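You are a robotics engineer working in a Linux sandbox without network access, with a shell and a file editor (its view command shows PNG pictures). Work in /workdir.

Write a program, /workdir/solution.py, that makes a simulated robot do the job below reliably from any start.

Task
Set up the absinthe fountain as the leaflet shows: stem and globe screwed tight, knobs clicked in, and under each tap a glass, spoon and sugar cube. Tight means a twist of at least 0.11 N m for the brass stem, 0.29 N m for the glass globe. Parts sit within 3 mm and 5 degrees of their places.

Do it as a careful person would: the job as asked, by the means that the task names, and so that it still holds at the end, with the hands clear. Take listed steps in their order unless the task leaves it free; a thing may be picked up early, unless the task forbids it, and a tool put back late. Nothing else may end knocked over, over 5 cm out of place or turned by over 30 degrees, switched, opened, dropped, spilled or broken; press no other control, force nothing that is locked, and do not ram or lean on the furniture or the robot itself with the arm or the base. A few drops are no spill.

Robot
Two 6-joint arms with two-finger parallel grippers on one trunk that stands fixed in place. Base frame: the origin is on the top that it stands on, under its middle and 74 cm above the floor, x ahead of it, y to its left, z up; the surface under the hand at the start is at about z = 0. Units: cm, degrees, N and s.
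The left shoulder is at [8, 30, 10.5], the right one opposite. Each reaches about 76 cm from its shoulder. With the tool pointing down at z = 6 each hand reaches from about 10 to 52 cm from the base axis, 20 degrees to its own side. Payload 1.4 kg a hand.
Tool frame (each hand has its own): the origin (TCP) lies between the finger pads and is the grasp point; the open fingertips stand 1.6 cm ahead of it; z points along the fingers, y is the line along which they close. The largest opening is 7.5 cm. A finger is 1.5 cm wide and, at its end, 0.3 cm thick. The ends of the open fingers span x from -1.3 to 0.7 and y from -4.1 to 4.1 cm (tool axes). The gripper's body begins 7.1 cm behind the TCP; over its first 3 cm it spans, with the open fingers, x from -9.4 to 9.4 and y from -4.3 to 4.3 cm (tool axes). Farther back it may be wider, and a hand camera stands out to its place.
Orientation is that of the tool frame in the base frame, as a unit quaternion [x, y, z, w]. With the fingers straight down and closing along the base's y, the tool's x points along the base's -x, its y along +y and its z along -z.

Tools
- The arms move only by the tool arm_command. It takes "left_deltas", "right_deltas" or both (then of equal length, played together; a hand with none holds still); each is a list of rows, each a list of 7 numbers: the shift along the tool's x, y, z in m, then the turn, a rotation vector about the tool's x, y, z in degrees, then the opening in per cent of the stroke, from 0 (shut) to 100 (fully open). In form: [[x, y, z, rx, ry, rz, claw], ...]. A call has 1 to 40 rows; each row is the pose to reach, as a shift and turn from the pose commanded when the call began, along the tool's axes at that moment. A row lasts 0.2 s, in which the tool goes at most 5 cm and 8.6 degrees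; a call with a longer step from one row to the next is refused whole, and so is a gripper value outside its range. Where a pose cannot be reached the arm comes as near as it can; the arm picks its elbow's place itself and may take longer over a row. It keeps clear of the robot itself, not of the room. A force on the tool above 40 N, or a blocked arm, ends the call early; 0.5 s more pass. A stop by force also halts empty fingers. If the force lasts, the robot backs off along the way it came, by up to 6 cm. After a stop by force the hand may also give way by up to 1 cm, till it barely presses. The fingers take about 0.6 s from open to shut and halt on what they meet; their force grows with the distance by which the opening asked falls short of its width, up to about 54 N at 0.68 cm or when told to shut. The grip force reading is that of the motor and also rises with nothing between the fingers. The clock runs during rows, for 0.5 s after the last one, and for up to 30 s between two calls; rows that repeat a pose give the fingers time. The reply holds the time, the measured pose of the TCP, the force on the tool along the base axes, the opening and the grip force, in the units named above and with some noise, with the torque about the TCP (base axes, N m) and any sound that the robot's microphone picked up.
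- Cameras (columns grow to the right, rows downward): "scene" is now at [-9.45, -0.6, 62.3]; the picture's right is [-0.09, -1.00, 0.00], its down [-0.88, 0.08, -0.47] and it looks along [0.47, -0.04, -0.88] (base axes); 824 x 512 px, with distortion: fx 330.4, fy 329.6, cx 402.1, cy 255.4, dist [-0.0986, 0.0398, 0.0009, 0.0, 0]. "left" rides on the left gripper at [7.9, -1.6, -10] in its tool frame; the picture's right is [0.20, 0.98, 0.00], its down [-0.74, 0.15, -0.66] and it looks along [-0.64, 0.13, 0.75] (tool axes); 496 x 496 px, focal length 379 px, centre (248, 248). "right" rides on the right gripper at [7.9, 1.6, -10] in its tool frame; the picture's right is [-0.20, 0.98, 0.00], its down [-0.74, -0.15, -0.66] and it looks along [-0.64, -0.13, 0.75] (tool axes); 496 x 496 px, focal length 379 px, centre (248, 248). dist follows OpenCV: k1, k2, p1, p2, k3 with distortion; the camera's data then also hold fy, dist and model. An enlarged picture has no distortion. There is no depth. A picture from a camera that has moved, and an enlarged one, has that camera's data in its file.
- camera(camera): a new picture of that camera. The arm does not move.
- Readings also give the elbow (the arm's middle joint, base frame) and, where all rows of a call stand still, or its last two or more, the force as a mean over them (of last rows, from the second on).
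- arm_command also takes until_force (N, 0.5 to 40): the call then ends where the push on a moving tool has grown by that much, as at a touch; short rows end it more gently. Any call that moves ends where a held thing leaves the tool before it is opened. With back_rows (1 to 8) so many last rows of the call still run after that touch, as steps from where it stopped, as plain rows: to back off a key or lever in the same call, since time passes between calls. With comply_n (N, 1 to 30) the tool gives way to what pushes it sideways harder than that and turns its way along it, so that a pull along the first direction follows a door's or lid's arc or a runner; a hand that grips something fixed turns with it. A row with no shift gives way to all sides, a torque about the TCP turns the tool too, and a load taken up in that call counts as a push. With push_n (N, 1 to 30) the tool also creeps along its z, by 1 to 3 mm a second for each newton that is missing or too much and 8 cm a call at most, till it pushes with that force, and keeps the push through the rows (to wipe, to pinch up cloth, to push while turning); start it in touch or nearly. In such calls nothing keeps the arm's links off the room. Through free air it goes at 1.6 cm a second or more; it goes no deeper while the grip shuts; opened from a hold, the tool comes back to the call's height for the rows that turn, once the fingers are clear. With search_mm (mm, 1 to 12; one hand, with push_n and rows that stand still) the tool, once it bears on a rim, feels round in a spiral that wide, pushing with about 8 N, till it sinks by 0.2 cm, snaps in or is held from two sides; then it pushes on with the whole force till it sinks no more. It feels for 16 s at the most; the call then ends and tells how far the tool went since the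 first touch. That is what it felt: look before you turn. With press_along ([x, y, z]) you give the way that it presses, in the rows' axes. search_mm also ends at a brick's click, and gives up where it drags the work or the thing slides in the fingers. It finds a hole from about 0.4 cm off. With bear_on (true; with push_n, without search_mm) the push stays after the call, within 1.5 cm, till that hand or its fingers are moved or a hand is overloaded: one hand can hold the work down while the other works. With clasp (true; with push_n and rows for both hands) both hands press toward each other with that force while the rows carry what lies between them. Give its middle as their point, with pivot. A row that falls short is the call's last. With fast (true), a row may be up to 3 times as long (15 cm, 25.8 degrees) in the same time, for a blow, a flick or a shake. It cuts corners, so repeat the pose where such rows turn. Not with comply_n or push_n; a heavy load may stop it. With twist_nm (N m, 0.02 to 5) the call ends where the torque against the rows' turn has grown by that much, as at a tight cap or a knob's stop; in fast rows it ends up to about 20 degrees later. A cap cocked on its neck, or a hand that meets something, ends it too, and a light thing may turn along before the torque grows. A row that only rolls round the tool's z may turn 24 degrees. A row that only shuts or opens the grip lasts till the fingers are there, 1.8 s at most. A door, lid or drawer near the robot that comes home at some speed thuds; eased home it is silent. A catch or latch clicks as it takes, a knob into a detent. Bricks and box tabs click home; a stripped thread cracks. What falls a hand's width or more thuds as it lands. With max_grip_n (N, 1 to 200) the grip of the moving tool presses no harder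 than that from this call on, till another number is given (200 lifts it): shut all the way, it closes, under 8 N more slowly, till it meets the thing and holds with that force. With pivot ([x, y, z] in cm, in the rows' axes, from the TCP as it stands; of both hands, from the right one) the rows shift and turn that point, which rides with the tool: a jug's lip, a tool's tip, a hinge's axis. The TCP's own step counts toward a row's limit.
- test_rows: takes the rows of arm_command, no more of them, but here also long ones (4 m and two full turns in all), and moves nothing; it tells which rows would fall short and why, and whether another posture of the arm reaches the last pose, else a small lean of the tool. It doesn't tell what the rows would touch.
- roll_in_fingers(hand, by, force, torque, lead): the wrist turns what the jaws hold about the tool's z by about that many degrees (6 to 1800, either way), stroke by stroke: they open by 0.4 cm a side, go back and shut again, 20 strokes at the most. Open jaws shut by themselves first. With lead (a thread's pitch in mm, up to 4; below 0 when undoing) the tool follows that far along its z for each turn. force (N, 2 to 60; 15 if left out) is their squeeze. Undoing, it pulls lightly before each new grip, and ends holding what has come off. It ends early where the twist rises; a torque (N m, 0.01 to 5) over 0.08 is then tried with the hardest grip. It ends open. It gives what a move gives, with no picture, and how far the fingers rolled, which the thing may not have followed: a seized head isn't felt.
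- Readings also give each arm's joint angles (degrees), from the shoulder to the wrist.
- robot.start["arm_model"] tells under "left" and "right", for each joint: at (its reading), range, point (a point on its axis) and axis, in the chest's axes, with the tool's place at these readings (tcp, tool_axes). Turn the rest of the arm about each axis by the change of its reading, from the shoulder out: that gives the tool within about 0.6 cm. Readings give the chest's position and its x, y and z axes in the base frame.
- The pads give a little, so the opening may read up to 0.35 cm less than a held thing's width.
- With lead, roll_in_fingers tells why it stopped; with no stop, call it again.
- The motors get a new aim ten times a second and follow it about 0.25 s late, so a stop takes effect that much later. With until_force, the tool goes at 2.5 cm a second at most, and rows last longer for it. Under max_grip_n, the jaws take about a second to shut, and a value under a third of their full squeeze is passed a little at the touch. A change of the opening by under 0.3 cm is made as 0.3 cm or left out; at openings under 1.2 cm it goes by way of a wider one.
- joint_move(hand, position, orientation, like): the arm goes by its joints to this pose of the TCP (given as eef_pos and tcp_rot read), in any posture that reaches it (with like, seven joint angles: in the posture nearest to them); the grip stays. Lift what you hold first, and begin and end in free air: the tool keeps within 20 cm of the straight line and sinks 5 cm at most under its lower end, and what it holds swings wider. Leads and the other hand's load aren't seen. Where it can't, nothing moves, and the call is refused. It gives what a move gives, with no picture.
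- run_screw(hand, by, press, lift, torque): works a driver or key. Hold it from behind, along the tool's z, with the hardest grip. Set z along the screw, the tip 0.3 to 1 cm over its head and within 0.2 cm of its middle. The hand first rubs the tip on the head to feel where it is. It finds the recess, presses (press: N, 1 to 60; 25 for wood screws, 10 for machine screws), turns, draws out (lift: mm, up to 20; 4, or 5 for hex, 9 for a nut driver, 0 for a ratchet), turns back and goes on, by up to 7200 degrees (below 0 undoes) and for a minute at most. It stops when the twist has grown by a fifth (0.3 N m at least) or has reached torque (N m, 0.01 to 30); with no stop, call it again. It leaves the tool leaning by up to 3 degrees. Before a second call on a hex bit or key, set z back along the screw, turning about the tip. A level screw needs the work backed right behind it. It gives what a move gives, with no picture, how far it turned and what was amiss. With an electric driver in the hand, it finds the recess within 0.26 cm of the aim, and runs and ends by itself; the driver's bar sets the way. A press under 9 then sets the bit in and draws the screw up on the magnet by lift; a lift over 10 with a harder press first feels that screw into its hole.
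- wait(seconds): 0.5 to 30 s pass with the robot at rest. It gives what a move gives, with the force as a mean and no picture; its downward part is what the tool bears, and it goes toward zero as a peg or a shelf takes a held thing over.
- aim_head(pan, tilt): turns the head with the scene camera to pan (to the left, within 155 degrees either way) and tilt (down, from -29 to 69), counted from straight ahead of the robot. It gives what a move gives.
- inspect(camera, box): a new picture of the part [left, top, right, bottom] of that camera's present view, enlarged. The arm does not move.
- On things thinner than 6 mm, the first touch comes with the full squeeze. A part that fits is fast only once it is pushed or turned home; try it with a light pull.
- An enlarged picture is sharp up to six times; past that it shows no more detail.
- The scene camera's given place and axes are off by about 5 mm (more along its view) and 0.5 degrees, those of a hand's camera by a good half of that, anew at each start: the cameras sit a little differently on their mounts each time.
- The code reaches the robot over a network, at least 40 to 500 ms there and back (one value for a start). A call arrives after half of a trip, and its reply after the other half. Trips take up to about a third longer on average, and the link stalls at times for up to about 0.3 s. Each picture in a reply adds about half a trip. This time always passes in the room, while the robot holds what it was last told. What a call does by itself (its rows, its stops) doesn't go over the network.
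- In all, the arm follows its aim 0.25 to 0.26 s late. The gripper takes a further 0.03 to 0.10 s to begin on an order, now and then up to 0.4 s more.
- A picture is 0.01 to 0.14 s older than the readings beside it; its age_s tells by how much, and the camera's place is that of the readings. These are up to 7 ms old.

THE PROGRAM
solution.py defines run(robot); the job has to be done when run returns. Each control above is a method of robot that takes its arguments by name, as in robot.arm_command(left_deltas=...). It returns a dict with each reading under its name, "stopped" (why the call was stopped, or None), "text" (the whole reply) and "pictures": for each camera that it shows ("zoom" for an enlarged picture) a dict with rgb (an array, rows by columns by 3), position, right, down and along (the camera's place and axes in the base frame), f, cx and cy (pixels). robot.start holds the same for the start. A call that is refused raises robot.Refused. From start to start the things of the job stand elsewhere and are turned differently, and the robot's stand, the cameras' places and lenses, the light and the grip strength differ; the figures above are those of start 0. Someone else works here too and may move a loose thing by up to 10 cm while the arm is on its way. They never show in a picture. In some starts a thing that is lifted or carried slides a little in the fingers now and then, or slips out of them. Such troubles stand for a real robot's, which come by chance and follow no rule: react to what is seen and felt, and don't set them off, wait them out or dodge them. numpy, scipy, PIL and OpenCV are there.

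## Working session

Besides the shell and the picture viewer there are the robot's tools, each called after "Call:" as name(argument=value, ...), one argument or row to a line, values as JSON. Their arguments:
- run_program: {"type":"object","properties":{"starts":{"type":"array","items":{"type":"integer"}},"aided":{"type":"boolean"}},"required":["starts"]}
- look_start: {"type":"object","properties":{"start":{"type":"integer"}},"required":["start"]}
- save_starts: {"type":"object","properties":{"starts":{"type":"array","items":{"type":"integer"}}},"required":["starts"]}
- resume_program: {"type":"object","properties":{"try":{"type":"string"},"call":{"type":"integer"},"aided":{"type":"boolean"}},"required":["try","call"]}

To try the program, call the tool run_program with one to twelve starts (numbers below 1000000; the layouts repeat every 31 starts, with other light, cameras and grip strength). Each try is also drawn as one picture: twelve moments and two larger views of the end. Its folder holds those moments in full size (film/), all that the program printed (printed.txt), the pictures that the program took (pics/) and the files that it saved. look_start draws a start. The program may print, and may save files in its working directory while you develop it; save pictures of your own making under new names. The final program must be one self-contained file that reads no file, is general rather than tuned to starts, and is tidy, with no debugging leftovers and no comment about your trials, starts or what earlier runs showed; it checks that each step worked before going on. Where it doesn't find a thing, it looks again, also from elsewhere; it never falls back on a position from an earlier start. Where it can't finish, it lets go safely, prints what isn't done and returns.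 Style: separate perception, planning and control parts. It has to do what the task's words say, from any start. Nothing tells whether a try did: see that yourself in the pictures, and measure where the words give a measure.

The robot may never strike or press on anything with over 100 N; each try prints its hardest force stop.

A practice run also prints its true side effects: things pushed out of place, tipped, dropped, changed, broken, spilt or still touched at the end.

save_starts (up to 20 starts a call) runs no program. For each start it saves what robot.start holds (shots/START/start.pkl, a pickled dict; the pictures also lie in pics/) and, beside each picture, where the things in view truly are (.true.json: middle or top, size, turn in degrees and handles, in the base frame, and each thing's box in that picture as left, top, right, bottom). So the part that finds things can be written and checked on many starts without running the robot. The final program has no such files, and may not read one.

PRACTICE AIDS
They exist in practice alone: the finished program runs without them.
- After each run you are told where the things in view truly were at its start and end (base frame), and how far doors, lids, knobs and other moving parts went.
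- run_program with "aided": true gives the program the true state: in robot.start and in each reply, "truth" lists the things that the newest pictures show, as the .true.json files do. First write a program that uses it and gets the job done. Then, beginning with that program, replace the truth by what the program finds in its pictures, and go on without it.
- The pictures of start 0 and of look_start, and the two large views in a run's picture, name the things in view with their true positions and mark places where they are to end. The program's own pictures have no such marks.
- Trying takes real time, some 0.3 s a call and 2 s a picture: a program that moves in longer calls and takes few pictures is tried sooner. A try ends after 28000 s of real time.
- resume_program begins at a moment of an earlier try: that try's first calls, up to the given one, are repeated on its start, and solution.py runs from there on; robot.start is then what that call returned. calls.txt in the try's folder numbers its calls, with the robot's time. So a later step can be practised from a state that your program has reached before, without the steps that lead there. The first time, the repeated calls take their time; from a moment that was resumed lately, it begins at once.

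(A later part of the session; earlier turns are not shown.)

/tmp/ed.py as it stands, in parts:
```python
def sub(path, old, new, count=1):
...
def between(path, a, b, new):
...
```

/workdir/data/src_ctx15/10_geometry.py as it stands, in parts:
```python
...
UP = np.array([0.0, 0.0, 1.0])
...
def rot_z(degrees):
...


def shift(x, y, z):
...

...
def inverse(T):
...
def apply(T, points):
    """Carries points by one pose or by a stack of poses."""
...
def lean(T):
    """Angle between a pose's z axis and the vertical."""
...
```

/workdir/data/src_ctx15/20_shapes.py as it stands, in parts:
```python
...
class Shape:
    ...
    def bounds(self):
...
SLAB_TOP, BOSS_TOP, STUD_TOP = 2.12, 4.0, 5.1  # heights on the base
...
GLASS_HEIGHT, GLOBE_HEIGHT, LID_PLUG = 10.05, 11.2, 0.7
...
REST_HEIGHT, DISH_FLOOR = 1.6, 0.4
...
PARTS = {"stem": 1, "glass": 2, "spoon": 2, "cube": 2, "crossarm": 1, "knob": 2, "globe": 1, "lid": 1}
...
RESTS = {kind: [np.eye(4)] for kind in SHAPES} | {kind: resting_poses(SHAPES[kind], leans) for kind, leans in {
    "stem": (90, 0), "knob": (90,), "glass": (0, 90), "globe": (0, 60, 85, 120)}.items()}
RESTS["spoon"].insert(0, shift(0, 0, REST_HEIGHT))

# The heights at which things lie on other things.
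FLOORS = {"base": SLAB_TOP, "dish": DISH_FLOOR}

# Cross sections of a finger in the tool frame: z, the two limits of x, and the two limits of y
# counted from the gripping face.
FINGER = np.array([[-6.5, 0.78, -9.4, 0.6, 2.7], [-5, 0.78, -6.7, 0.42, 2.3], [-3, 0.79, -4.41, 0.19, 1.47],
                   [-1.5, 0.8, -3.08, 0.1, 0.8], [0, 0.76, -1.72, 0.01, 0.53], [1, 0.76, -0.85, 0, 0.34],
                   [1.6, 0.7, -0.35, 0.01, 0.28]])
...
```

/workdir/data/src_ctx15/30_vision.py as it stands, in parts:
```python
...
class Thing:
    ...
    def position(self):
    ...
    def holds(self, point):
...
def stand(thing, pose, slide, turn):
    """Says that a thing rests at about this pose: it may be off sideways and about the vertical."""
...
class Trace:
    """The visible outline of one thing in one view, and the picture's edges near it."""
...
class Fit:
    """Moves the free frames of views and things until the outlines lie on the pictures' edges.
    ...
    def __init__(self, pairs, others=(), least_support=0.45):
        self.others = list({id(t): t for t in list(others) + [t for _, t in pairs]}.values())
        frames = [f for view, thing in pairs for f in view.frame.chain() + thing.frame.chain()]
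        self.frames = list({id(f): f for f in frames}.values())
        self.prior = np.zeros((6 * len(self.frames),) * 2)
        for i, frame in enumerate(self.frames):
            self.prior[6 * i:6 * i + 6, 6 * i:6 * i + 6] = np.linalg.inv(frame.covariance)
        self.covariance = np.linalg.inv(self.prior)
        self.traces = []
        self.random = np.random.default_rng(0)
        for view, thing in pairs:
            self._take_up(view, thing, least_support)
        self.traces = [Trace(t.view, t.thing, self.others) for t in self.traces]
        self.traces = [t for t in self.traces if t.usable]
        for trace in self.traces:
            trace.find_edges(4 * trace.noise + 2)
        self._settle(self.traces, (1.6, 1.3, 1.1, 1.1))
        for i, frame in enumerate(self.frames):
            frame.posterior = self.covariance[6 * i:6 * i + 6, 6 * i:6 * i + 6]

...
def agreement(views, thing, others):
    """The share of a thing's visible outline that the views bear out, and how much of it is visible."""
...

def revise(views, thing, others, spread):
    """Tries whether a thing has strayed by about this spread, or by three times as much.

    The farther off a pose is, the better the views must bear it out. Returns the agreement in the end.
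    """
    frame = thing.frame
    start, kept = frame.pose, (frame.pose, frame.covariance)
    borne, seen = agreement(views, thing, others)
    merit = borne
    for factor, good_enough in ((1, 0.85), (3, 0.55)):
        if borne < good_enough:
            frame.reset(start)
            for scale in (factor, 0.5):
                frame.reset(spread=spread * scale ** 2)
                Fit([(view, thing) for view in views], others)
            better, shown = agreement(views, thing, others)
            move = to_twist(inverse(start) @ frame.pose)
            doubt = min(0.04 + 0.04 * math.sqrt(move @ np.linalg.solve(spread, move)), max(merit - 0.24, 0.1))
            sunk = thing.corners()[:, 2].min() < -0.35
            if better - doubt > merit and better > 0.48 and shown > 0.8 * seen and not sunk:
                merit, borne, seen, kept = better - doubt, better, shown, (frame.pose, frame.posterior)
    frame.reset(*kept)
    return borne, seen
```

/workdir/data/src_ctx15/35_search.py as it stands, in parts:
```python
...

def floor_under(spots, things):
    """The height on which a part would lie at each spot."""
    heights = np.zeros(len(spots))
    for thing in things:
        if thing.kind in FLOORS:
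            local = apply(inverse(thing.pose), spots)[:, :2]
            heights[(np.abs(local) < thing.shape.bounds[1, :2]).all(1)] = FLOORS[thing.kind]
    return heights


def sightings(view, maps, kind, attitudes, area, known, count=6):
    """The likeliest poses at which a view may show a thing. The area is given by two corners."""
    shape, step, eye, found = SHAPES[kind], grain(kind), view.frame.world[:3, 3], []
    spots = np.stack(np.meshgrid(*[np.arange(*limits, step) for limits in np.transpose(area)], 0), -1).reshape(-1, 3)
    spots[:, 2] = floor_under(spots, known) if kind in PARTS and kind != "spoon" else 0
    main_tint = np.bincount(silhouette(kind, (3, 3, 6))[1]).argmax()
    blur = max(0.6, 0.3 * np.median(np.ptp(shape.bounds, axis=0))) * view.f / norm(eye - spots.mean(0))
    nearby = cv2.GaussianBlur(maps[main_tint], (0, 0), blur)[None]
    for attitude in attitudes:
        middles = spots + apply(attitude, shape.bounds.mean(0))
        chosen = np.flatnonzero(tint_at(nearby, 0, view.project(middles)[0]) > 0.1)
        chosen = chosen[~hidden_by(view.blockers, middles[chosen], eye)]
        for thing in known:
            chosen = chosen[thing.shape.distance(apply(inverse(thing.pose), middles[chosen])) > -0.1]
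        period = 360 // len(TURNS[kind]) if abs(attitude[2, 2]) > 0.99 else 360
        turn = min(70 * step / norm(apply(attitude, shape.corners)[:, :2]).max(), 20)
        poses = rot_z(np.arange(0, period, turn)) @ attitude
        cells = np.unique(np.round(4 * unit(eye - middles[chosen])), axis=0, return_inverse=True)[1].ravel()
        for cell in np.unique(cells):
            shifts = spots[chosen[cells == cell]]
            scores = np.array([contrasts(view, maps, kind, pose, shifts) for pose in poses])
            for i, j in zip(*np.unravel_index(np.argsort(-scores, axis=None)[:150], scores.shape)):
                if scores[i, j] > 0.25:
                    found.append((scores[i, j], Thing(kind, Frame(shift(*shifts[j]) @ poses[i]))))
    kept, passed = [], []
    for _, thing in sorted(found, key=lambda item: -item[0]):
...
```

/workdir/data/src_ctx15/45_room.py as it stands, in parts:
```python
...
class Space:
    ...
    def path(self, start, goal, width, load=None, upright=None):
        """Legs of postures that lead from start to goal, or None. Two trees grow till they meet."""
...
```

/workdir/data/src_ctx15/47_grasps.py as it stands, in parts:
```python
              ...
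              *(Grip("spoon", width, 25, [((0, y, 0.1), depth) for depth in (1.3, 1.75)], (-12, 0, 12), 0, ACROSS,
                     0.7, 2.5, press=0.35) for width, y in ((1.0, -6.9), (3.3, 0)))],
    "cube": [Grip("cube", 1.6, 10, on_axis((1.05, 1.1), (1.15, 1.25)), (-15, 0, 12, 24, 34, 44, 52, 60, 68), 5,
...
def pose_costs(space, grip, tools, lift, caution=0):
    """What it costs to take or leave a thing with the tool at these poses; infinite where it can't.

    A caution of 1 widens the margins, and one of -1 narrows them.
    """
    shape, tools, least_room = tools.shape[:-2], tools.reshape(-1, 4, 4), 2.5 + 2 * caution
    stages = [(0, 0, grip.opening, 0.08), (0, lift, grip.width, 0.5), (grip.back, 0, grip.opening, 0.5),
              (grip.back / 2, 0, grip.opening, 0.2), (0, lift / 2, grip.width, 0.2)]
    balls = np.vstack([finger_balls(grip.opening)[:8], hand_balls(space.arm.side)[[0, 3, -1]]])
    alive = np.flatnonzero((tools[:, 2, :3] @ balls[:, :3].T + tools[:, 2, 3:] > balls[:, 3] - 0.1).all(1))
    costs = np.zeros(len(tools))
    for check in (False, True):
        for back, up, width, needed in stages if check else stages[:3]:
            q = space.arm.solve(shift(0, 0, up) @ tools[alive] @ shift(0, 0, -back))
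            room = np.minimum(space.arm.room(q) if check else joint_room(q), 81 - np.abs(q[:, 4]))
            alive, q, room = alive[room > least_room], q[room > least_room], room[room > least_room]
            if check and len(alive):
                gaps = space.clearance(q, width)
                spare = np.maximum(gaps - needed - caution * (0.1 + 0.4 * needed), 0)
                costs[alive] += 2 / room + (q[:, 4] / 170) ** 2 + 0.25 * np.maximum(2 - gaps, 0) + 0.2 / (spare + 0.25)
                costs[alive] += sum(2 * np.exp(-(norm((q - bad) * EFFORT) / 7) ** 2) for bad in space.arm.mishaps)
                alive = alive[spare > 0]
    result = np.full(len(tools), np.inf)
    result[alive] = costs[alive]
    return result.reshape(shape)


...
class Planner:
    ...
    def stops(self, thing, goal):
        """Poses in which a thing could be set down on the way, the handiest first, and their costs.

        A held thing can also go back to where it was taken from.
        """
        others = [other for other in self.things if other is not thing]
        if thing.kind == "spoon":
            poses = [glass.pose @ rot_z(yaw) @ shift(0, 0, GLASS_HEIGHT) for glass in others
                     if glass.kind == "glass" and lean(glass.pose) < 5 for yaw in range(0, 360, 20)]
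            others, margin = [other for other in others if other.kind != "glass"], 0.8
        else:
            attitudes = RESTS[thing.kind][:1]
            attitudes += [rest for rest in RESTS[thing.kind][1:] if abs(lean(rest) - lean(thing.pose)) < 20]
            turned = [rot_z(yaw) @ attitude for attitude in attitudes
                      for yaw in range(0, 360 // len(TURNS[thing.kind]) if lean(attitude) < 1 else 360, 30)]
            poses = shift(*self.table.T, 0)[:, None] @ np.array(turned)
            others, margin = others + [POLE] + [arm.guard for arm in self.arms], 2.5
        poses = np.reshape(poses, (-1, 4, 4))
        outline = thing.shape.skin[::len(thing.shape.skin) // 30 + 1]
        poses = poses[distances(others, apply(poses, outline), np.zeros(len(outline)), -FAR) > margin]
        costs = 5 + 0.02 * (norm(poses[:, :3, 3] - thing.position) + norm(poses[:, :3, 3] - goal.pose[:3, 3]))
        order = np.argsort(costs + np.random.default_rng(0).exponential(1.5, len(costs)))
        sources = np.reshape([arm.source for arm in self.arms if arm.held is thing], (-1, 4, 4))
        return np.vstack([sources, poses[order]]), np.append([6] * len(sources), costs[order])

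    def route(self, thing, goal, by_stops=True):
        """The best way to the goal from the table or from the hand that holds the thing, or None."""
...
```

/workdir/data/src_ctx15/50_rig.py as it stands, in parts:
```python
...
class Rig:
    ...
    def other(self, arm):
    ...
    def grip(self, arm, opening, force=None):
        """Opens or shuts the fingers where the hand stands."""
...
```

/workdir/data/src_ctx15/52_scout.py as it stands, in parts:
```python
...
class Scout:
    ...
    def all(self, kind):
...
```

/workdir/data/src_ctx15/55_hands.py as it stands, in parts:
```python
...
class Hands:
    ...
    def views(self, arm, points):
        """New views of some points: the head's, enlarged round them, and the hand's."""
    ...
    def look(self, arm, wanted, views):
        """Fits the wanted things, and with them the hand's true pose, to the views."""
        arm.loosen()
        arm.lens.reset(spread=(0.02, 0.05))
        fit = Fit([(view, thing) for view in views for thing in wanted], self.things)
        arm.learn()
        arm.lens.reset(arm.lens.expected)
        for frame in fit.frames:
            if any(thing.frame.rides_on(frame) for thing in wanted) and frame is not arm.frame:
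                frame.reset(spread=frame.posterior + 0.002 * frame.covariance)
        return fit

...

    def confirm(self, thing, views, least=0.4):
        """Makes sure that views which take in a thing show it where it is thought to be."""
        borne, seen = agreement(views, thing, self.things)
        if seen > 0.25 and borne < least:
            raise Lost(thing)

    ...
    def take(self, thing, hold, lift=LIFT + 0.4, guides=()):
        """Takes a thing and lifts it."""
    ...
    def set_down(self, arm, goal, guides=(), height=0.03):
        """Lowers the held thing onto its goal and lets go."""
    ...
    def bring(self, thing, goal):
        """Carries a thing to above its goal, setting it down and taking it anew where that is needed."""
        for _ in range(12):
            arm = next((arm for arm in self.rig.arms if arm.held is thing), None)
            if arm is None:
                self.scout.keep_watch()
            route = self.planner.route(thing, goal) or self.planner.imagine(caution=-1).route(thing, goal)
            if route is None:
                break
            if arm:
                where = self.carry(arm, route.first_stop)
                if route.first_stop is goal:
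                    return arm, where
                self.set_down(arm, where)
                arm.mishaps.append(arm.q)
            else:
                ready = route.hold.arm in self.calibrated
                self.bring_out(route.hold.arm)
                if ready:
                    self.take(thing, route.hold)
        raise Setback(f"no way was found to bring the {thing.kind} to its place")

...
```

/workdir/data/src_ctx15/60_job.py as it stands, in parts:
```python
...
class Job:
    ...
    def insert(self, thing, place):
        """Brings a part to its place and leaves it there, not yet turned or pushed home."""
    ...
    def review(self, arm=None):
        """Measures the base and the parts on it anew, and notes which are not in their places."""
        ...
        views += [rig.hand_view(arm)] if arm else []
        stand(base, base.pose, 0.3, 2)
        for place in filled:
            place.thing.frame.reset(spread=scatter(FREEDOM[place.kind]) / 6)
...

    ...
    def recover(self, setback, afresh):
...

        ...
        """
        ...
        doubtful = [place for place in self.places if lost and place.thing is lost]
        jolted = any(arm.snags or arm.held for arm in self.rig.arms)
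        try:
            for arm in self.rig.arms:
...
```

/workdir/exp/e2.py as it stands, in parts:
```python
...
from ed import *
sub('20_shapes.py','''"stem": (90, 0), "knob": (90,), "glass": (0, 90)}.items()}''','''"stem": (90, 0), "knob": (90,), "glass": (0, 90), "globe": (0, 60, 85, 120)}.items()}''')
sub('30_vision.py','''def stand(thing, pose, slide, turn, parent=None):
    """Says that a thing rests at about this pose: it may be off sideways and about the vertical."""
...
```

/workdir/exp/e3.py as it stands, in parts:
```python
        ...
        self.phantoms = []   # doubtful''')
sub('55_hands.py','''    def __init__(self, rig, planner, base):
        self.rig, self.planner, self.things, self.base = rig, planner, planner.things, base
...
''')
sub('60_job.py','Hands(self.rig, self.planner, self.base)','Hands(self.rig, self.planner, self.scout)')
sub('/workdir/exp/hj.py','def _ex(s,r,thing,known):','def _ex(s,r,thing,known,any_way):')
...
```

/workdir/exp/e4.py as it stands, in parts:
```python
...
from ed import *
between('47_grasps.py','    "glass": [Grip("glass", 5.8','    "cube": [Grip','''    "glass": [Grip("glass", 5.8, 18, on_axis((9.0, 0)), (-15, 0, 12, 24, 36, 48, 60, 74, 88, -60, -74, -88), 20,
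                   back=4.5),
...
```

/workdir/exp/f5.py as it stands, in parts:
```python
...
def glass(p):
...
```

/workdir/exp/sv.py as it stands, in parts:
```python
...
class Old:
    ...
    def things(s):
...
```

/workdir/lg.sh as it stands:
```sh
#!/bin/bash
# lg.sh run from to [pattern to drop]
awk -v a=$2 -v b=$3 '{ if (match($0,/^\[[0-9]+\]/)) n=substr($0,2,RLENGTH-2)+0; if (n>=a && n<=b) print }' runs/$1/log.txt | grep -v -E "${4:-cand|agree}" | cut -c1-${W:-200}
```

```bash
cd /workdir && cat > exp/e15a.py <<'E'
import sys; sys.path.insert(0,'exp')
from ed import *
# A leaflet yaw, E floors
sub('20_shapes.py','''RESTS["spoon"].insert(0, shift(0, 0, REST_HEIGHT))
''','''ON_REST = shift(0, 0, REST_HEIGHT)
RESTS["spoon"].insert(0, ON_REST)
''')
sub('20_shapes.py','''FLOORS = {"base": SLAB_TOP, "dish": DISH_FLOOR}
''','''FLOORS = {"base": SLAB_TOP, "dish": DISH_FLOOR}

# How a spoon can lie on other things with its handle free.
PERCHES = {"glass": rot_z(range(0, 360, 20)) @ shift(0, 0, GLASS_HEIGHT),
           "rest": [rot_z(yaw) @ shift(x, 1, 0) @ ON_REST for yaw in (90, 270) for x in (-2.9, 0, 2.9)]}
''')
between('35_search.py','def floor_under','def sightings','''def floor_under(kind, spots, things):
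    """The height on which a part would lie at each spot."""
    heights, floors = np.zeros(len(spots)), FLOORS | ({"glass": GLASS_HEIGHT} if kind == "spoon" else {})
    for thing in things:
        if thing.kind in floors and lean(thing.pose) < 10:
            over = (np.abs(apply(inverse(thing.pose), spots)[:, :2]) < thing.shape.bounds[1, :2]).all(1)
            heights[over] = np.maximum(heights[over], thing.position[2] + floors[thing.kind])
    return heights


''')
sub('35_search.py','''    spots[:, 2] = floor_under(spots, known) if kind in PARTS and kind != "spoon" else 0
''','')
sub('35_search.py','''    for attitude in attitudes:
        middles =''','''    for attitude in attitudes:
        spots[:, 2] = floor_under(kind, spots, known) if kind in PARTS and attitude is not ON_REST else 0
        middles =''')
sub('35_search.py','''        poses = rot_z(np.arange(0, period, turn)) @ attitude
''','''        yaws = (-30, 30) if kind == "leaflet" else (0, period)   # a leaflet faces its reader
        poses = rot_z(np.arange(*yaws, turn)) @ attitude
''')
# B grips and stops
sub('47_grasps.py','''                     0.7, 2.5, press=0.35) for width, y in ((1.0, -6.9), (3.3, 0)))],''','''                     0.7, 2.5, firm, press=0.35) for width, y, firm in ((1.0, -6.9, True), (3.3, 0, False)))],''')
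sub('47_grasps.py','''    alive = np.flatnonzero((tools[:, 2, :3] @ balls[:, :3].T + tools[:, 2, 3:] > balls[:, 3] - 0.1).all(1))
''','''    above = (tools[:, 2, :3] @ balls[:, :3].T + tools[:, 2, 3:] > balls[:, 3] - 0.1).all(1)
    alive = np.flatnonzero(above & (grip.firm | (tools[:, 2, 3] < GLASS_HEIGHT - 1)))
''')
sub('47_grasps.py','''            poses = [glass.pose @ rot_z(yaw) @ shift(0, 0, GLASS_HEIGHT) for glass in others
                     if glass.kind == "glass" and lean(glass.pose) < 5 for yaw in range(0, 360, 20)]
            others, margin = [other for other in others if other.kind != "glass"], 0.8
''','''            poses = [other.pose @ perch for other in others if lean(other.pose) < 5
                     for perch in PERCHES.get(other.kind, ())]
            others, margin = [other for other in others if other.kind not in PERCHES], 0.8
''')
# C two orders
sub('30_vision.py','''        self.frames = list({id(f): f for f in frames}.values())
''','''        self.frames = list({id(f): f for f in frames}.values())
        self.start = [frame.pose for frame in self.frames]
''')
sub('30_vision.py','''        for i, frame in enumerate(self.frames):
            frame.posterior = self.covariance[6 * i:6 * i + 6, 6 * i:6 * i + 6]

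''','''        self.end = [frame.pose for frame in self.frames]
        self.merit = sum(trace.visible * trace.support for trace in self.traces)
        self.adopt(self.end)

    def adopt(self, poses):
        """Puts the frames as they were at the fit's start or at its end."""
        for i, (frame, pose) in enumerate(zip(self.frames, poses)):
            frame.pose, frame.posterior = pose, self.covariance[6 * i:6 * i + 6, 6 * i:6 * i + 6]

''')
sub('30_vision.py','''def revise(views''','''def best_fit(views, things, others):
    """Fits things to views. A view of a scrap may mislead the rest, so a poor fit is also tried the other way round."""
    fit = Fit([(view, thing) for view in views for thing in things], others)
    if len(views) > 1 and any(agreement([view], things[-1], others)[0] < 0.55 for view in views):
        fit.adopt(fit.start)
        second = Fit([(view, thing) for thing in things for view in views[::-1]], others)
        fit = second if second.merit > fit.merit + 0.1 else fit
        fit.adopt(fit.end)
    return fit


def revise(views''')
sub('55_hands.py','''        fit = Fit([(view, thing) for view in views for thing in wanted], self.things)
''','''        fit = best_fit(views, wanted, self.things)
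''')
# D guides on the base
sub('55_hands.py','''                self.set_down(arm, where)
''','''                self.set_down(arm, where, self.footing(where.pose))
''')
sub('55_hands.py','''                    self.take(thing, route.hold)
''','''                    self.take(thing, route.hold, guides=self.footing(thing.pose))
''')
sub('55_hands.py','''    def confirm(self''','''    def footing(self, pose):
        """The base as a guide, for a pose over it."""
        return [self.base] if self.base.holds(pose[:3, 3] * [1, 1, 0] + UP) else []

    def confirm(self''')
# F, base guard
sub('60_job.py','''        jolted = any(arm.snags or arm.held for arm in self.rig.arms)
''','''        jolted = self.scout.fruitless or any(arm.snags or arm.held for arm in self.rig.arms)
''')
sub('60_job.py','''        stand(base, base.pose, 0.3, 2)
''','''        if Trace(views[0], base, self.things).visible > 0.45:
            stand(base, base.pose, 0.3, 2)
''')
E
python exp/e15a.py && python build.py exp/hj.py && W=170 ./lg.sh 061_start101 1 2000 | grep -n -E "SETBACK|look again|still missing|set_down|PLACE spoon" | head -30; cat pn.py
```

```text
135:[233] SETBACK the glass is not quite in its place
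145:[246] set_down right goal[32.8  2.2  2.1]  0.10
190:[298] == PLACE spoon cpu 117
200:[316] set_down right goal[32.7  2.2 12.2]
219:[345] SETBACK the spoon is not where it was
220:[345] == PLACE spoon cpu 129
221:[345] look again ['spoon']
266:[423] still missing ['spoon']
307:[468] SETBACK the spoon is not quite in its place
308:[468] == PLACE spoon cpu 237
309:[468] look again ['spoon']
348:[528] still missing ['spoon']
357:[544] set_down right goal[32.8  2.2 12.2]  0.10
389:[573] == PLACE spoon cpu 312
390:[573] look again ['spoon']
426:[633] still missing ['spoon']
428:[633] SETBACK no spoon was found
429:[633] == PLACE spoon cpu 368
430:[633] look again ['spoon']
469:[689] still missing []
479:[706] set_down left goal[32.3 21.8 12.2]
527:[749] == PLACE spoon cpu 440
528:[749] look again ['spoon']
575:[825] still missing ['spoon']
577:[825] SETBACK no spoon was found
578:[825] == PLACE spoon cpu 515
579:[825] look again ['spoon']
621:[894] still missing ['spoon']
623:[894] SETBACK no spoon was found
624:[894] == PLACE spoon cpu 575
"""pn.py RUN from to: the picture files of these calls"""
import sys,os
run=sys.argv[1]; calls=[l.split() for l in open(f'runs/{run}/calls.txt') if l[0].isdigit()]
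pics=sorted((int(f.split('_')[0]),f) for f in os.listdir(f'runs/{run}/pics') if f.endswith('png') and not f.startswith('000'))
for c,p in zip([c for c in calls if c[3] in('inspect','camera')],pics):
    if int(sys.argv[2])<=int(c[0])<=int(sys.argv[3]): print(f'runs/{run}/pics/{p[1]}')
```

```bash
cd /workdir && python - <<'E'
import sys; sys.path.insert(0,'exp')
from ed import *
sub('30_vision.py','any(agreement([view], things[-1], others)[0] < 0.55 for','any(0 < agreement([view], things[-1], others)[0] < 0.55 for')
E
python build.py exp/hj.py; ls runs/061_start101/ck | head -30; echo 061_start101/ck/0345.pkl > resume.txt; awk 'length>120' solution.py | grep -v "^ *\(log\|def _\|wrap_\|KIND\)" | head -3
```

```text
0004.pkl
0174.pkl
0233.pkl
0233x.pkl
0261.pkl
0298.pkl
0345.pkl
0345x.pkl
0468.pkl
0468x.pkl
0573.pkl
0633.pkl
0633x.pkl
0749.pkl
0825.pkl
0825x.pkl
0894.pkl
0894x.pkl
0961.pkl
0961x.pkl
1044.pkl
1044x.pkl
1108.pkl
1108x.pkl
1178.pkl
1178x.pkl
1244.pkl
1244x.pkl
1316.pkl
1316x.pkl
            x=[l for l in r.get('text','').split('\n') if l and not l.startswith(('left_','right_','left joints','right joints','stops so','chest','head','time','stopped'))]
            for p,r in zip(view.project(t.points())[0]-.5,t.rim): cv2.circle(im,(int(p[0]*16),int(p[1]*16)),11,(0,255,255) if r else (255,0,255),-1,cv2.LINE_AA,4)
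            cv2.imwrite(f'fits/{SPY.n:04d}.jpg',np.hstack([np.pad(i,((0,h-i.shape[0]),(0,0),(0,0))) for i in ims])[...,::-1],[1,80])
```

Call:
resume_program(
  try="061_start101",
  call=345,
)

```text
start 101: the program ran to its end; ended at 4952 s after 1522 calls; force stops 0; side effects: none; picture: runs/062_start101/film.png
truly, at the start (base frame, cm): marble base middle [32.7, 11.1, 2.6], turned -89.0 degrees; brass crossarm middle [42.3, -26.2, 1.5], turned 78.0 degrees; brass lid middle [28.5, 56.0, 1.9], turned -22.0 degrees; absinthe glass middle [19.7, 12.6, 5.0], turned -107.0 degrees; slotted spoon middle [43.1, 1.6, 1.7], turned 0.0 degrees; sugar cube middle [47.2, 22.1, 1.2], turned -88.0 degrees; absinthe glass middle [19.5, 44.7, 5.0], turned -75.0 degrees; slotted spoon middle [48.9, 1.6, 1.7], turned 0.0 degrees; sugar cube middle [47.7, 17.7, 1.2], turned -78.0 degrees; brass stem middle [15.6, -2.5, 1.5], turned 60.0 degrees; green tap knob middle [23.8, -12.0, 0.9], turned -147.0 degrees; green tap knob middle [42.3, 11.5, 0.9], turned -156.0 degrees; glass globe middle [34.5, 39.5, 5.6], turned -32.0 degrees; sugar dish middle [47.5, 19.9, 0.4], turned -83.0 degrees; small wooden block middle [40.5, -11.5, 1.0], turned 0.0 degrees; spoon rest middle [46.0, 2.9, 0.8], turned -90.0 degrees
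truly, at the end (base frame, cm): marble base middle [32.4, 11.3, 2.6], turned -90.0 degrees; brass crossarm middle [32.4, 11.3, 17.7], turned 78.0 degrees; brass lid middle [28.5, 56.0, 1.9], turned -22.0 degrees; absinthe glass middle [32.3, 1.5, 7.1], turned -101.0 degrees; slotted spoon middle [29.9, 21.0, 12.3], turned -91.0 degrees; sugar cube middle [32.2, 20.9, 13.2], turned 0.0 degrees; absinthe glass middle [32.5, 21.0, 7.1], turned -85.0 degrees; slotted spoon middle [29.9, 4.5, 2.5], turned -70.0 degrees; sugar cube middle [18.8, 5.4, 0.8], turned 173.0 degrees; brass stem middle [32.4, 11.3, 12.2], turned -117.0 degrees; green tap knob middle [34.0, 18.6, 19.0], turned -114.0 degrees; green tap knob middle [32.4, 1.4, 7.3], turned 53.0 degrees; glass globe middle [34.5, 39.5, 5.6], turned -32.0 degrees
und to bring the spoon to its place
[1652]   ^ at fill>insert>bring
[1653] examine spoon
[1660]   -> False [0.26 0.88] None
[1660] examine cube
[1667]   -> False [0.28 1.55] None
[1667] examine crossarm
[1674]   -> False [ 0.07 11.89] None
Setback: no way was found to bring the spoon to its place
[1676]   ^ at fill>insert>bring
[1677] examine spoon
[1683]   -> False [0.25 0.94] None
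[1683] examine cube
[1690]   -> False [0.28 1.68] None
[1690] examine crossarm
[1697]   -> False [ 0.07 11.96] None
Setback: no way was found to bring the spoon to its place
[1699]   ^ at fill>insert>bring
[1700] examine spoon
[1706]   -> False [0.26 0.94] None
[1706] examine cube
[1713]   -> False [0.28 1.8 ] None
[1713] examine crossarm
[1720]   -> False [ 0.07 11.89] None
Setback: no way was found to bring the spoon to its place
[1722]   ^ at fill>insert>bring
[1723] examine spoon
[1729]   -> False [0.26 0.88] None
[1729] examine cube
[1736]   -> False [0.28 1.94] None
[1736] examine crossarm
[1743]   -> False [ 0.07 11.94] None
Setback: no way was found to bring the spoon to its place
[1745]   ^ at fill>insert>bring
[1746] examine spoon
[1752]   -> False [0.25 0.95] None
[1752] examine cube
[1759]   -> False [0.28 2.03] None
[1759] examine crossarm
[1766]   -> False [ 0.06 12.02] None
Setback: no way was found to bring the spoon to its place
[1768]   ^ at fill>insert>bring
[1769] examine spoon
[1775]   -> False [0.25 0.95] None
[1775] examine cube
[1782]   -> False [0.27 2.09] None
[1782] examine crossarm
[1789]   -> False [ 0.07 12.  ] None
Setback: no way was found to bring the spoon to its place
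[1791]   ^ at fill>insert>bring
[1792] examine stem
[1799]   -> True [0.04 0.29] None
[1799] examine spoon
[1806]   -> False [0.27 0.84] None
[1806] examine cube
[1813]   -> False [0.26 2.14] None
[1813] examine crossarm
[1820]   -> False [ 0.08 11.91] None
Setback: no way was found to bring the spoon to its place
[1822]   ^ at fill>insert>bring
[1823] examine spoon
[1829]   -> False [0.25 0.94] None
[1829] examine cube
[1836]   -> False [0.27 2.23] None
[1836] examine crossarm
[1843]   -> False [ 0.08 11.93] None
Setback: no way was found to bring the spoon to its place
[1845]   ^ at fill>insert>bring
[1846] examine spoon
[1852]   -> False [0.24 0.82] None
[1852] examine cube
[1859]   -> False [0.27 2.24] None
[1859] examine crossarm
[1866]   -> False [ 0.07 11.91] None
Not done: spoon, spoon, cube, cube, crossarm, knob, globe, lid

END calls 1867 real 2805s cpu 932s sim 4951.9
```

```bash
cd /workdir; W=190 ./lg.sh 062_start101 345 520 'agree' | head -90
```

```text
[345] == PLACE spoon cpu 1
[345] look again ['spoon']
[346]    cand spoon 0.33 [27.6  4.5  2.2]
[346]    cand spoon 0.26 [27.2 15.7  2.2]
[346]    cand spoon 0.30 [27.1 17.8  2.2]
[346]    cand spoon 0.20 [27.4  7.3  2.2]
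[346] rise left 
[347] park left
[348] rise right 
[348] park right
[350]    cand spoon 0.82 [30.3  2.  12.3]
[350] measure spoon[30.3  2.  12.3]
[350] park right
[353]    fit 0.7s spoon 0.00/0.76 mv 0.10,0.2; tool [ 0.01  0.    0.01 -0.06  0.03  0.04]
[353]    fit 0.2s spoon 0.76/0.63 mv 0.04,0.2; tool [ 0.01  0.04  0.   -0.12  0.03  0.06]
[356]    fit 0.3s spoon 0.73/0.74 mv 0.04,0.1; tool [-0.04 -0.02  0.05 -0.01 -0.02  0.16]
[356] still missing []
[358]    cand globe 0.45 [34.2 40.5  5.6]
[358] park right
[358] take spoon[30.2  2.1 12.3] left tilt 42 at [-0.  -7.4  0.7]
[358] reach spoon[30.2  2.1 12.3] left tilt 42 at [-0.  -7.4  0.7] 
[361]    fit 0.6s base 0.81/0.85 mv 0.01,0.1; spoon 0.00/0.67 mv 0.01,0.0; tool [-0.08  0.12  0.07 -0.17 -0.04  0.09]
[368]    width 0.94
[371]    fit 0.2s spoon 0.53 mv 0.11,1.5;
[371]     revise spoon 0.55 seen 0.45   w 0.94
[371]    fit 0.1s spoon 0.00/0.50 mv 0.11,1.4; tool [ 0.  0. -0.  0.  0.  0.]
[371]    fit 0.1s spoon 0.45/0.00 mv 0.17,2.0; tool [ 0.  0. -0.  0.  0.  0.]
[371]     revise spoon 0.53 seen 0.45   w 0.94
[371] carry left goal[32.3 21.8 12.2]
[372] line_up left goal[32.3 21.8 12.2] 0.70 
[374]    fit 0.1s spoon 0.58 mv 0.04,0.7;
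[374]    fit 0.9s base 0.77/0.81 mv 0.01,0.1; stem 0.71/0.77 mv 0.02,0.1; glass 0.69/0.67 mv 0.02,0.2; spoon 0.00/0.58 mv 0.07,0.8; tool [ 0.03 -0.01 -0.02  0.18  0.07  0.06]
[374]     revise spoon 0.59 seen 0.47   w 0.94
[379]    fit 0.1s spoon 0.64 mv 0.06,1.0;
[379]    fit 0.8s base 0.78/0.83 mv 0.00,0.0; stem 0.70/0.78 mv 0.02,0.0; glass 0.67/0.69 mv 0.01,0.0; spoon 0.00/0.64 mv 0.11,1.1; tool [-0.01  0.05  0.01 -0.07  0.1  -0.16]
[379]     revise spoon 0.65 seen 0.45   w 0.94
[386]    fit 0.2s spoon 0.59 mv 0.07,1.0;
[386]    fit 1.1s base 0.78/0.83 mv 0.00,0.0; stem 0.71/0.79 mv 0.01,0.0; glass 0.68/0.72 mv 0.00,0.0; spoon 0.00/0.58 mv 0.11,1.0; tool [-0.01  0.06  0.04 -0.04  0.05 -0.16]
[386]     revise spoon 0.59 seen 0.47   w 0.94
[392]    fit 0.1s spoon 0.64 mv 0.07,1.0;
[392]    fit 1.1s base 0.78/0.83 mv 0.00,0.0; stem 0.71/0.79 mv 0.01,0.0; glass 0.69/0.71 mv 0.00,0.0; spoon 0.00/0.63 mv 0.10,1.1; tool [-0.    0.    0.04 -0.03  0.06 -0.06]
[392]     revise spoon 0.64 seen 0.46   w 0.94
[392] lower left goal[32.3 21.8 12.1] 0.10
[394] let_go left
[398]    fit 1.6s base 0.79/0.83 mv 0.03,0.1; stem 0.68/0.78 mv 0.03,0.1; glass 0.73/0.00 mv 0.04,0.1; glass 0.68/0.71 mv 0.04,0.1; spoon 0.77/0.60 mv 0.15,0.4; tool [ 0.03  0.05  0.01  0.07
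[398]     revise stem 0.74 seen 2.00 MOVED 0.00,0.1 
[398]     revise glass 0.71 seen 1.00 MOVED 0.00,0.0 
[398]     revise glass 0.70 seen 1.38 MOVED 0.01,0.0 
[398]     revise spoon 0.64 seen 1.09 MOVED 0.02,0.1 
[398]
        REVIEW
        stem [ 0.01  0.01 -0.02]0.1
        glass [-0.02  0.08 -0.  ]0.1
        glass [ 0.   -0.07 -0.  ]0.2
        spoon [-0.08 -0.13  0.  ]0.4
[398] == PLACE spoon cpu 37
[399] park left
[400] take spoon[48.9  2.5  1.7] right tilt 24 at [-0.  -7.2  0.8]
[400] reach spoon[48.9  2.5  1.7] right tilt 24 at [-0.  -7.2  0.8] 
[403]    fit 0.4s spoon 0.73/0.73 mv 0.07,0.1; tool [ 0.08 -0.12  0.04  0.13 -0.07  0.16]
[410]    width 0.88
[413]    fit 0.2s spoon 0.57 mv 0.14,0.9;
[413]    fit 0.3s spoon 0.67/0.58 mv 0.16,0.9; tool [-0.04 -0.04 -0.03  0.05  0.09 -0.08]
[413]     revise spoon 0.65 seen 1.40   w 0.88
[413] carry right goal[32.7  2.2 12.2]
[414] line_up right goal[32.7  2.2 12.2] 0.70 
[416]    fit 0.2s spoon 0.60 mv 0.19,0.5;
[416]    fit 1.0s base 0.75/0.81 mv 0.00,0.1; stem 0.70/0.68 mv 0.01,0.1; glass 0.69/0.53 mv 0.02,0.1; spoon 0.00/0.60 mv 0.19,0.6; tool [-0.16 -0.08  0.01 -0.06 -0.    0.09]
[416]     revise spoon 0.62 seen 0.47   w 0.88
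[423]    fit 0.1s spoon 0.65 mv 0.12,0.7;
[423]    fit 0.8s base 0.77/0.80 mv 0.00,0.0; stem 0.69/0.68 mv 0.01,0.0; glass 0.72/0.50 mv 0.01,0.0; spoon 0.00/0.65 mv 0.18,0.7; tool [ 0.01  0.07 -0.06 -0.09  0.02 -0.05]
[423]     revise spoon 0.67 seen 0.41   w 0.88
[426]    fit 0.1s spoon 0.64 mv 0.16,0.6;
[426]    fit 0.9s base 0.77/0.80 mv 0.00,0.0; stem 0.67/0.67 mv 0.00,0.0; glass 0.69/0.51 mv 0.01,0.0; spoon 0.00/0.64 mv 0.22,0.6; tool [ 0.03  0.06 -0.05 -0.08  0.06 -0.08]
[426]     revise spoon 0.64 seen 0.48   w 0.88
[426] lower right goal[32.7  2.2 12.2] 0.10
[429] let_go right
[433]    fit 1.5s base 0.77/0.82 mv 0.03,0.2; stem 0.68/0.68 mv 0.05,0.2; glass 0.60/0.59 mv 0.04,0.2; glass 0.70/0.00 mv 0.05,0.2; spoon 0.00/0.67 mv 0.11,0.8; spoon 0.76/0.00 mv 0.08,0.2; 
[433]     revise stem 0.67 seen 1.73 MOVED 0.00,0.1 
[433]     revise glass 0.60 seen 1.04 MOVED 0.01,0.0 
[433]     revise glass 0.71 seen 0.82 MOVED 0.03,0.1 
[433]     revise spoon 0.66 seen 0.87 MOVED 0.01,0.0 
[433]     revise spoon 0.76 seen 1.00 MOVED 0.01,0.0 
[433]
        REVIEW
        stem [0.03 0.02 0.01]0.2
        glass [-0.01  0.14 -0.01]0.1
        glass [-0.01 -0.09 -0.01]0.3
        spoon [-0.07  0.09 -0.  ]0.6
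        spoon [-0.05 -0.13  0.  ]0.7
```

```bash
cd /workdir && W=150 ./lg.sh 062_start101 433 1200 'agree|cand' | grep -E "PLACE|SETBACK|examine|->|missing|look again|stopped|NOTE|OFF|\^ at|carry|take |set_down|swing|click|abandon" | head -70
```

```text
[433] == PLACE cube cpu 48
[436] take cube[47.1 23.   1.2] left tilt 12 at [0.  0.3 2.4]
[450] carry left goal[32.2 21.8 12.4]
[479] == PLACE cube cpu 65
[481] take cube[47.6 18.7  1.2] left tilt 24 at [0.  0.5 2.3]
[492] carry left goal[32.7  2.2 12.4]
[508] examine spoon
[514]   -> True [0.24 0.62] None
[514] == PLACE crossarm cpu 78
[517] take crossarm[ 42.4 -25.4   1.5] right tilt 43 at [-0.7  0.2  3.3]
[532] carry right goal[32.5 12.  16.2]
[555]       OFF [0.28 0.33 1.09] dq [-0.  -0.8 -0.3 -1.3  0.  -0.2] crossarm
[558] examine spoon
[565]   -> True [0.22 0.6 ] None
[565] == PLACE knob cpu 94
[568] take knob[ 23.7 -11.2   0.9] right tilt 62 at [-0.9  0.   3.2]
[581] carry right goal[32.2 19.5 17.3]
[623] click knob[32.2 19.5 19.2] 
[637] NOTE ['heard: snap']
[644] == PLACE knob cpu 113
[645] take knob[42.3 12.4  0.9] left tilt 98 at [-1.   0.   2.6]
[655] carry left goal[32.7  4.5 17.3]
[683]       OFF [-0.09 -0.1  -2.22] dq [ 0.1  0.6  0.6  3.8  0.5 -0.5] knob
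[684] click knob[32.7  4.5 19.3] 
[685]       OFF [ 0.16  0.19 -2.68] dq [-0.3  2.3  2.9 -0.1 -1.8 -1.1] None
[687]   ^ at fill>click>reach>confirm
[687] SETBACK the knob is not where it was
[687] examine knob
[688] NOTE ['heard: thud, thud, thud']
[693]   -> False None None
[693] == PLACE knob cpu 126
[693] look again ['knob']
[702]       OFF [ 0.91  0.71 -0.01] dq [ 1.7 -1.   0.7 -0.4 -1.1  1.8] None
[713] still missing []
[716] take knob[14.8  1.4  0.7] left tilt 72 at [-1.2  0.   3.1]
[727] carry left goal[32.6  4.5 17.3]
[738] NOTE ['left hand out of reach, approached as far as the arm can: row 2 (row 2: joint 6 at its end (1 is at the shoulder); short by 0.4 cm and 1.
[740] NOTE ['left hand out of reach, approached as far as the arm can: row 1 (row 1: joint 6 at its end (1 is at the shoulder); short by 0.3 cm and 0.
[759] NOTE ['left hand out of reach, approached as far as the arm can: row 3 (row 3: joint 6 at its end (1 is at the shoulder); short by 0.4 cm and 1.
[761] NOTE ['left hand out of reach, approached as far as the arm can: row 1 (row 1: joint 6 at its end (1 is at the shoulder); short by 0.3 cm and 1.
[764] NOTE ['left hand out of reach, approached as far as the arm can: row 4 (row 4: joint 6 at its end (1 is at the shoulder); short by 0.3 cm and 1.
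[770] NOTE ['left hand out of reach, approached as far as the arm can: row 1 (row 1: joint 6 at its end (1 is at the shoulder); short by 1.0 cm and 2.
[775] click knob[32.   4.5 19.2] 
[776]       OFF [12.59 -5.1  -6.55] dq [-9.  13.7 -3.1  4.2 -0.9  8.3] None
[779]   ^ at fill>click>reach>confirm
[779] SETBACK the knob is not where it was
[779] examine knob
[786]   -> False None None
[786] == PLACE knob cpu 153
[786] look again ['knob']
[831]       OFF [ 0.72  0.36 -0.74] dq [ 1.1 -0.1  1.6 -0.5  0.3 -0.7] None
[860] still missing ['knob']
[860]   ^ at find_all
[860] SETBACK no knob was found
[863] examine spoon
[870]   -> False None None
[870] examine cube
[876]   -> False None None
[876] examine cube
[882]   -> False [0.28 0.76] None
[882] examine crossarm
[889]   -> False [ 0.09 11.72] None
[889] examine knob
[895]   -> True [0.02 0.07] None
[895] == PLACE spoon cpu 207
[895] look again ['spoon', 'cube', 'knob']
[1006] still missing ['spoon', 'knob']
[1006]   ^ at find_all
[1006] SETBACK no spoon was found
[1009] examine cube
```

```bash
cd /workdir && W=190 ./lg.sh 062_start101 644 693 'agree|cand'; ls runs/062_start101/fits | awk -F. '$1>=650 && $1<=693' | tr '\n' ' '; sed -n 1,3p runs/062_start101/calls.txt; awk '$1>=676 && $1<=690' runs/062_start101/calls.txt | cut -c1-200
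```

```text
[644]    fit 3.2s base 0.79/0.87 mv 0.01,0.1; stem 0.60/0.75 mv 0.01,0.1; glass 0.71/0.68 mv 0.02,0.1; glass 0.69/0.85 mv 0.02,0.1; spoon 0.76/0.78 mv 0.02,0.1; spoon 0.72/0.74 mv 0.03,0.1; 
[644]     revise stem 0.62 seen 1.00 MOVED 0.00,0.2 
[644]     revise glass 0.69 seen 0.95 MOVED 0.00,0.1 
[644]     revise glass 0.71 seen 0.94 MOVED 0.00,0.0 
[644]     revise spoon 0.73 seen 1.04 MOVED 0.01,0.0 
[644]     revise spoon 0.73 seen 1.14 MOVED 0.01,0.0 
[644]     revise cube 0.71 seen 1.00 MOVED 0.08,0.1 
[644]     revise cube 0.68 seen 1.84 MOVED 0.01,0.0 
[644]     revise crossarm 0.74 seen 1.62 MOVED 0.07,0.3 
[644]     revise knob 0.74 seen 1.66 MOVED 0.04,0.1 
[644]
        REVIEW
        stem [ 0.03 -0.   -0.02]0.2
        glass [-0.01  0.06 -0.  ]0.2
        glass [ 0.01 -0.09 -0.01]0.3
        spoon [-0.07  0.2   0.03]0.6
        spoon [-0.04 -0.11  0.02]0.8
        cube [-0.06  0.15  0.01]0.7
        cube [-0.1  -0.   -0.01]0.3
        crossarm [-0.01  0.05  0.05]0.6
        knob [-0.01  0.12  0.08]0.0
[644] == PLACE knob cpu 113
[645] park right
[645] take knob[42.3 12.4  0.9] left tilt 98 at [-1.   0.   2.6]
[645] reach knob[42.3 12.4  0.9] left tilt 98 at [-1.   0.   2.6] 
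[648]    fit 0.6s knob 0.74/0.83 mv 0.08,0.9; tool [ 0.05  0.06  0.02 -0.04 -0.15  0.03]
[651]    width 1.61
[655]    fit 0.1s knob 0.81 mv 0.26,2.0;
[655]    fit 0.1s knob 0.00/0.81 mv 0.26,2.0; tool [ 0.  0.  0. -0.  0. -0.]
[655]     revise knob 0.82 seen 0.85   w 1.61
[655] carry left goal[32.7  4.5 17.3]
[657] line_up left goal[32.7  4.5 17.3] 1.70  0.05
[659]    fit 0.1s knob 0.83 mv 0.08,0.6;
[659]    fit 0.6s base 0.00/0.00 mv 0.00,0.1; stem 0.00/0.00 mv 0.00,0.1; crossarm 0.66/0.79 mv 0.03,0.8; knob 0.00/0.82 mv 0.39,0.8; tool [ 0.18  0.21 -0.33 -0.32  0.17  0.23]
[659]     revise knob 0.81 seen 0.84   w 1.61
[666]    fit 0.1s knob 0.78 mv 0.05,0.2;
[666]    fit 0.4s base 0.00/0.00 mv 0.00,0.1; stem 0.00/0.00 mv 0.00,0.1; crossarm 0.76/0.75 mv 0.06,0.3; knob 0.00/0.78 mv 0.19,0.2; tool [ 0.07 -0.07 -0.17 -0.15  0.04 -0.03]
[666]     revise knob 0.80 seen 0.69   w 1.61
[670]    fit 0.1s knob 0.82 mv 0.07,0.3;
[670]    fit 0.4s base 0.00/0.00 mv 0.00,0.0; stem 0.00/0.00 mv 0.00,0.0; crossarm 0.71/0.75 mv 0.02,0.2; knob 0.00/0.82 mv 0.12,0.3; tool [ 0.09 -0.01 -0.12 -0.17  0.   -0.02]
[670]     revise knob 0.82 seen 0.70   w 1.61
[670] lower left goal[32.7  4.5 17.4] 1.20
[672] lower left goal[32.7  4.5 17.4] 0.70
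[677] lower left goal[32.7  4.5 17.4] 0.20
[682] let_go left
[683]       OFF [-0.09 -0.1  -2.22] dq [ 0.1  0.6  0.6  3.8  0.5 -0.5] knob
[684] click knob[32.7  4.5 19.3] 
[684] park right
[684] reach knob[32.7  4.5 19.3] left tilt 28 at [0.3 0.7 5.5] 
[685]       OFF [ 0.16  0.19 -2.68] dq [-0.3  2.3  2.9 -0.1 -1.8 -1.1] None
[687]    fit 1.0s base 0.00/0.88 mv 0.01,0.3; stem 0.61/0.74 mv 0.01,0.3; crossarm 0.00/0.42 mv 0.10,0.3; knob 0.00/0.00 mv 0.11,0.3; tool [-0.48 -0.09  0.15  0.03 -0.26 -0.83]
[687]    fit 0.6s base 0.88/0.00 mv 0.02,0.4; stem 0.75/0.75 mv 0.02,0.5; crossarm 0.43/0.00 mv 0.15,0.5; knob 0.00/0.00 mv 0.15,0.5; tool [-0.43 -0.09  0.13  0.03 -0.41 -0.86]
[687]   ^ at fill>click>reach>confirm
[687] SETBACK the knob is not where it was
[687] examine knob
[687] close_views knob[32.6  4.5 19.3] 
[687] park right
[688] NOTE ['heard: thud, thud, thud']
[689]    fit 0.6s base 0.00 mv 0.00,0.0; stem 0.71 mv 0.01,0.0; glass 0.85 mv 0.01,0.0; glass 0.00 mv 0.00,0.0; spoon 0.00 mv 0.00,0.0; spoon 0.00 mv 0.00,0.0; cube 0.00 mv 0.00,0.0; cube 0.
[692]    fit 0.9s base 0.89 mv 0.00,0.0; stem 0.78 mv 0.01,0.0; glass 0.87 mv 0.01,0.0; glass 0.69 mv 0.02,0.0; spoon 0.00 mv 0.00,0.0; spoon 0.70 mv 0.04,0.1; cube 0.00 mv 0.00,0.0; cube 0.
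[693]    fit 1.1s base 0.00/0.00 mv 0.00,0.0; stem 0.00/0.00 mv 0.00,0.0; glass 0.00/0.00 mv 0.00,0.0; glass 0.00/0.00 mv 0.00,0.0; spoon 0.00/0.00 mv 0.00,0.0; spoon 0.00/0.00 mv 0.00,0.0; 
[693]     revise knob 0.16 seen 1.58  
[693]   -> False None None
[693] == PLACE knob cpu 126
[693] look again ['knob']
0655.jpg 0659.jpg 0666.jpg 0670.jpg 0687.jpg 0689.jpg 0692.jpg 0693.jpg 1 3.6 s arm_command
2 7.3 s arm_command
3 11.1 s arm_command
676 1488.3 s arm_command
677 1489.8 s arm_command
678 1491.7 s arm_command
679 1493.0 s arm_command
680 1494.4 s arm_command
681 1495.8 s arm_command
682 1497.1 s arm_command
683 1498.9 s arm_command
684 1501.2 s arm_command
685 1507.7 s arm_command
686 1508.2 s inspect
687 1508.8 s camera
688 1514.0 s arm_command
689 1514.4 s camera
690 1515.7 s inspect
```

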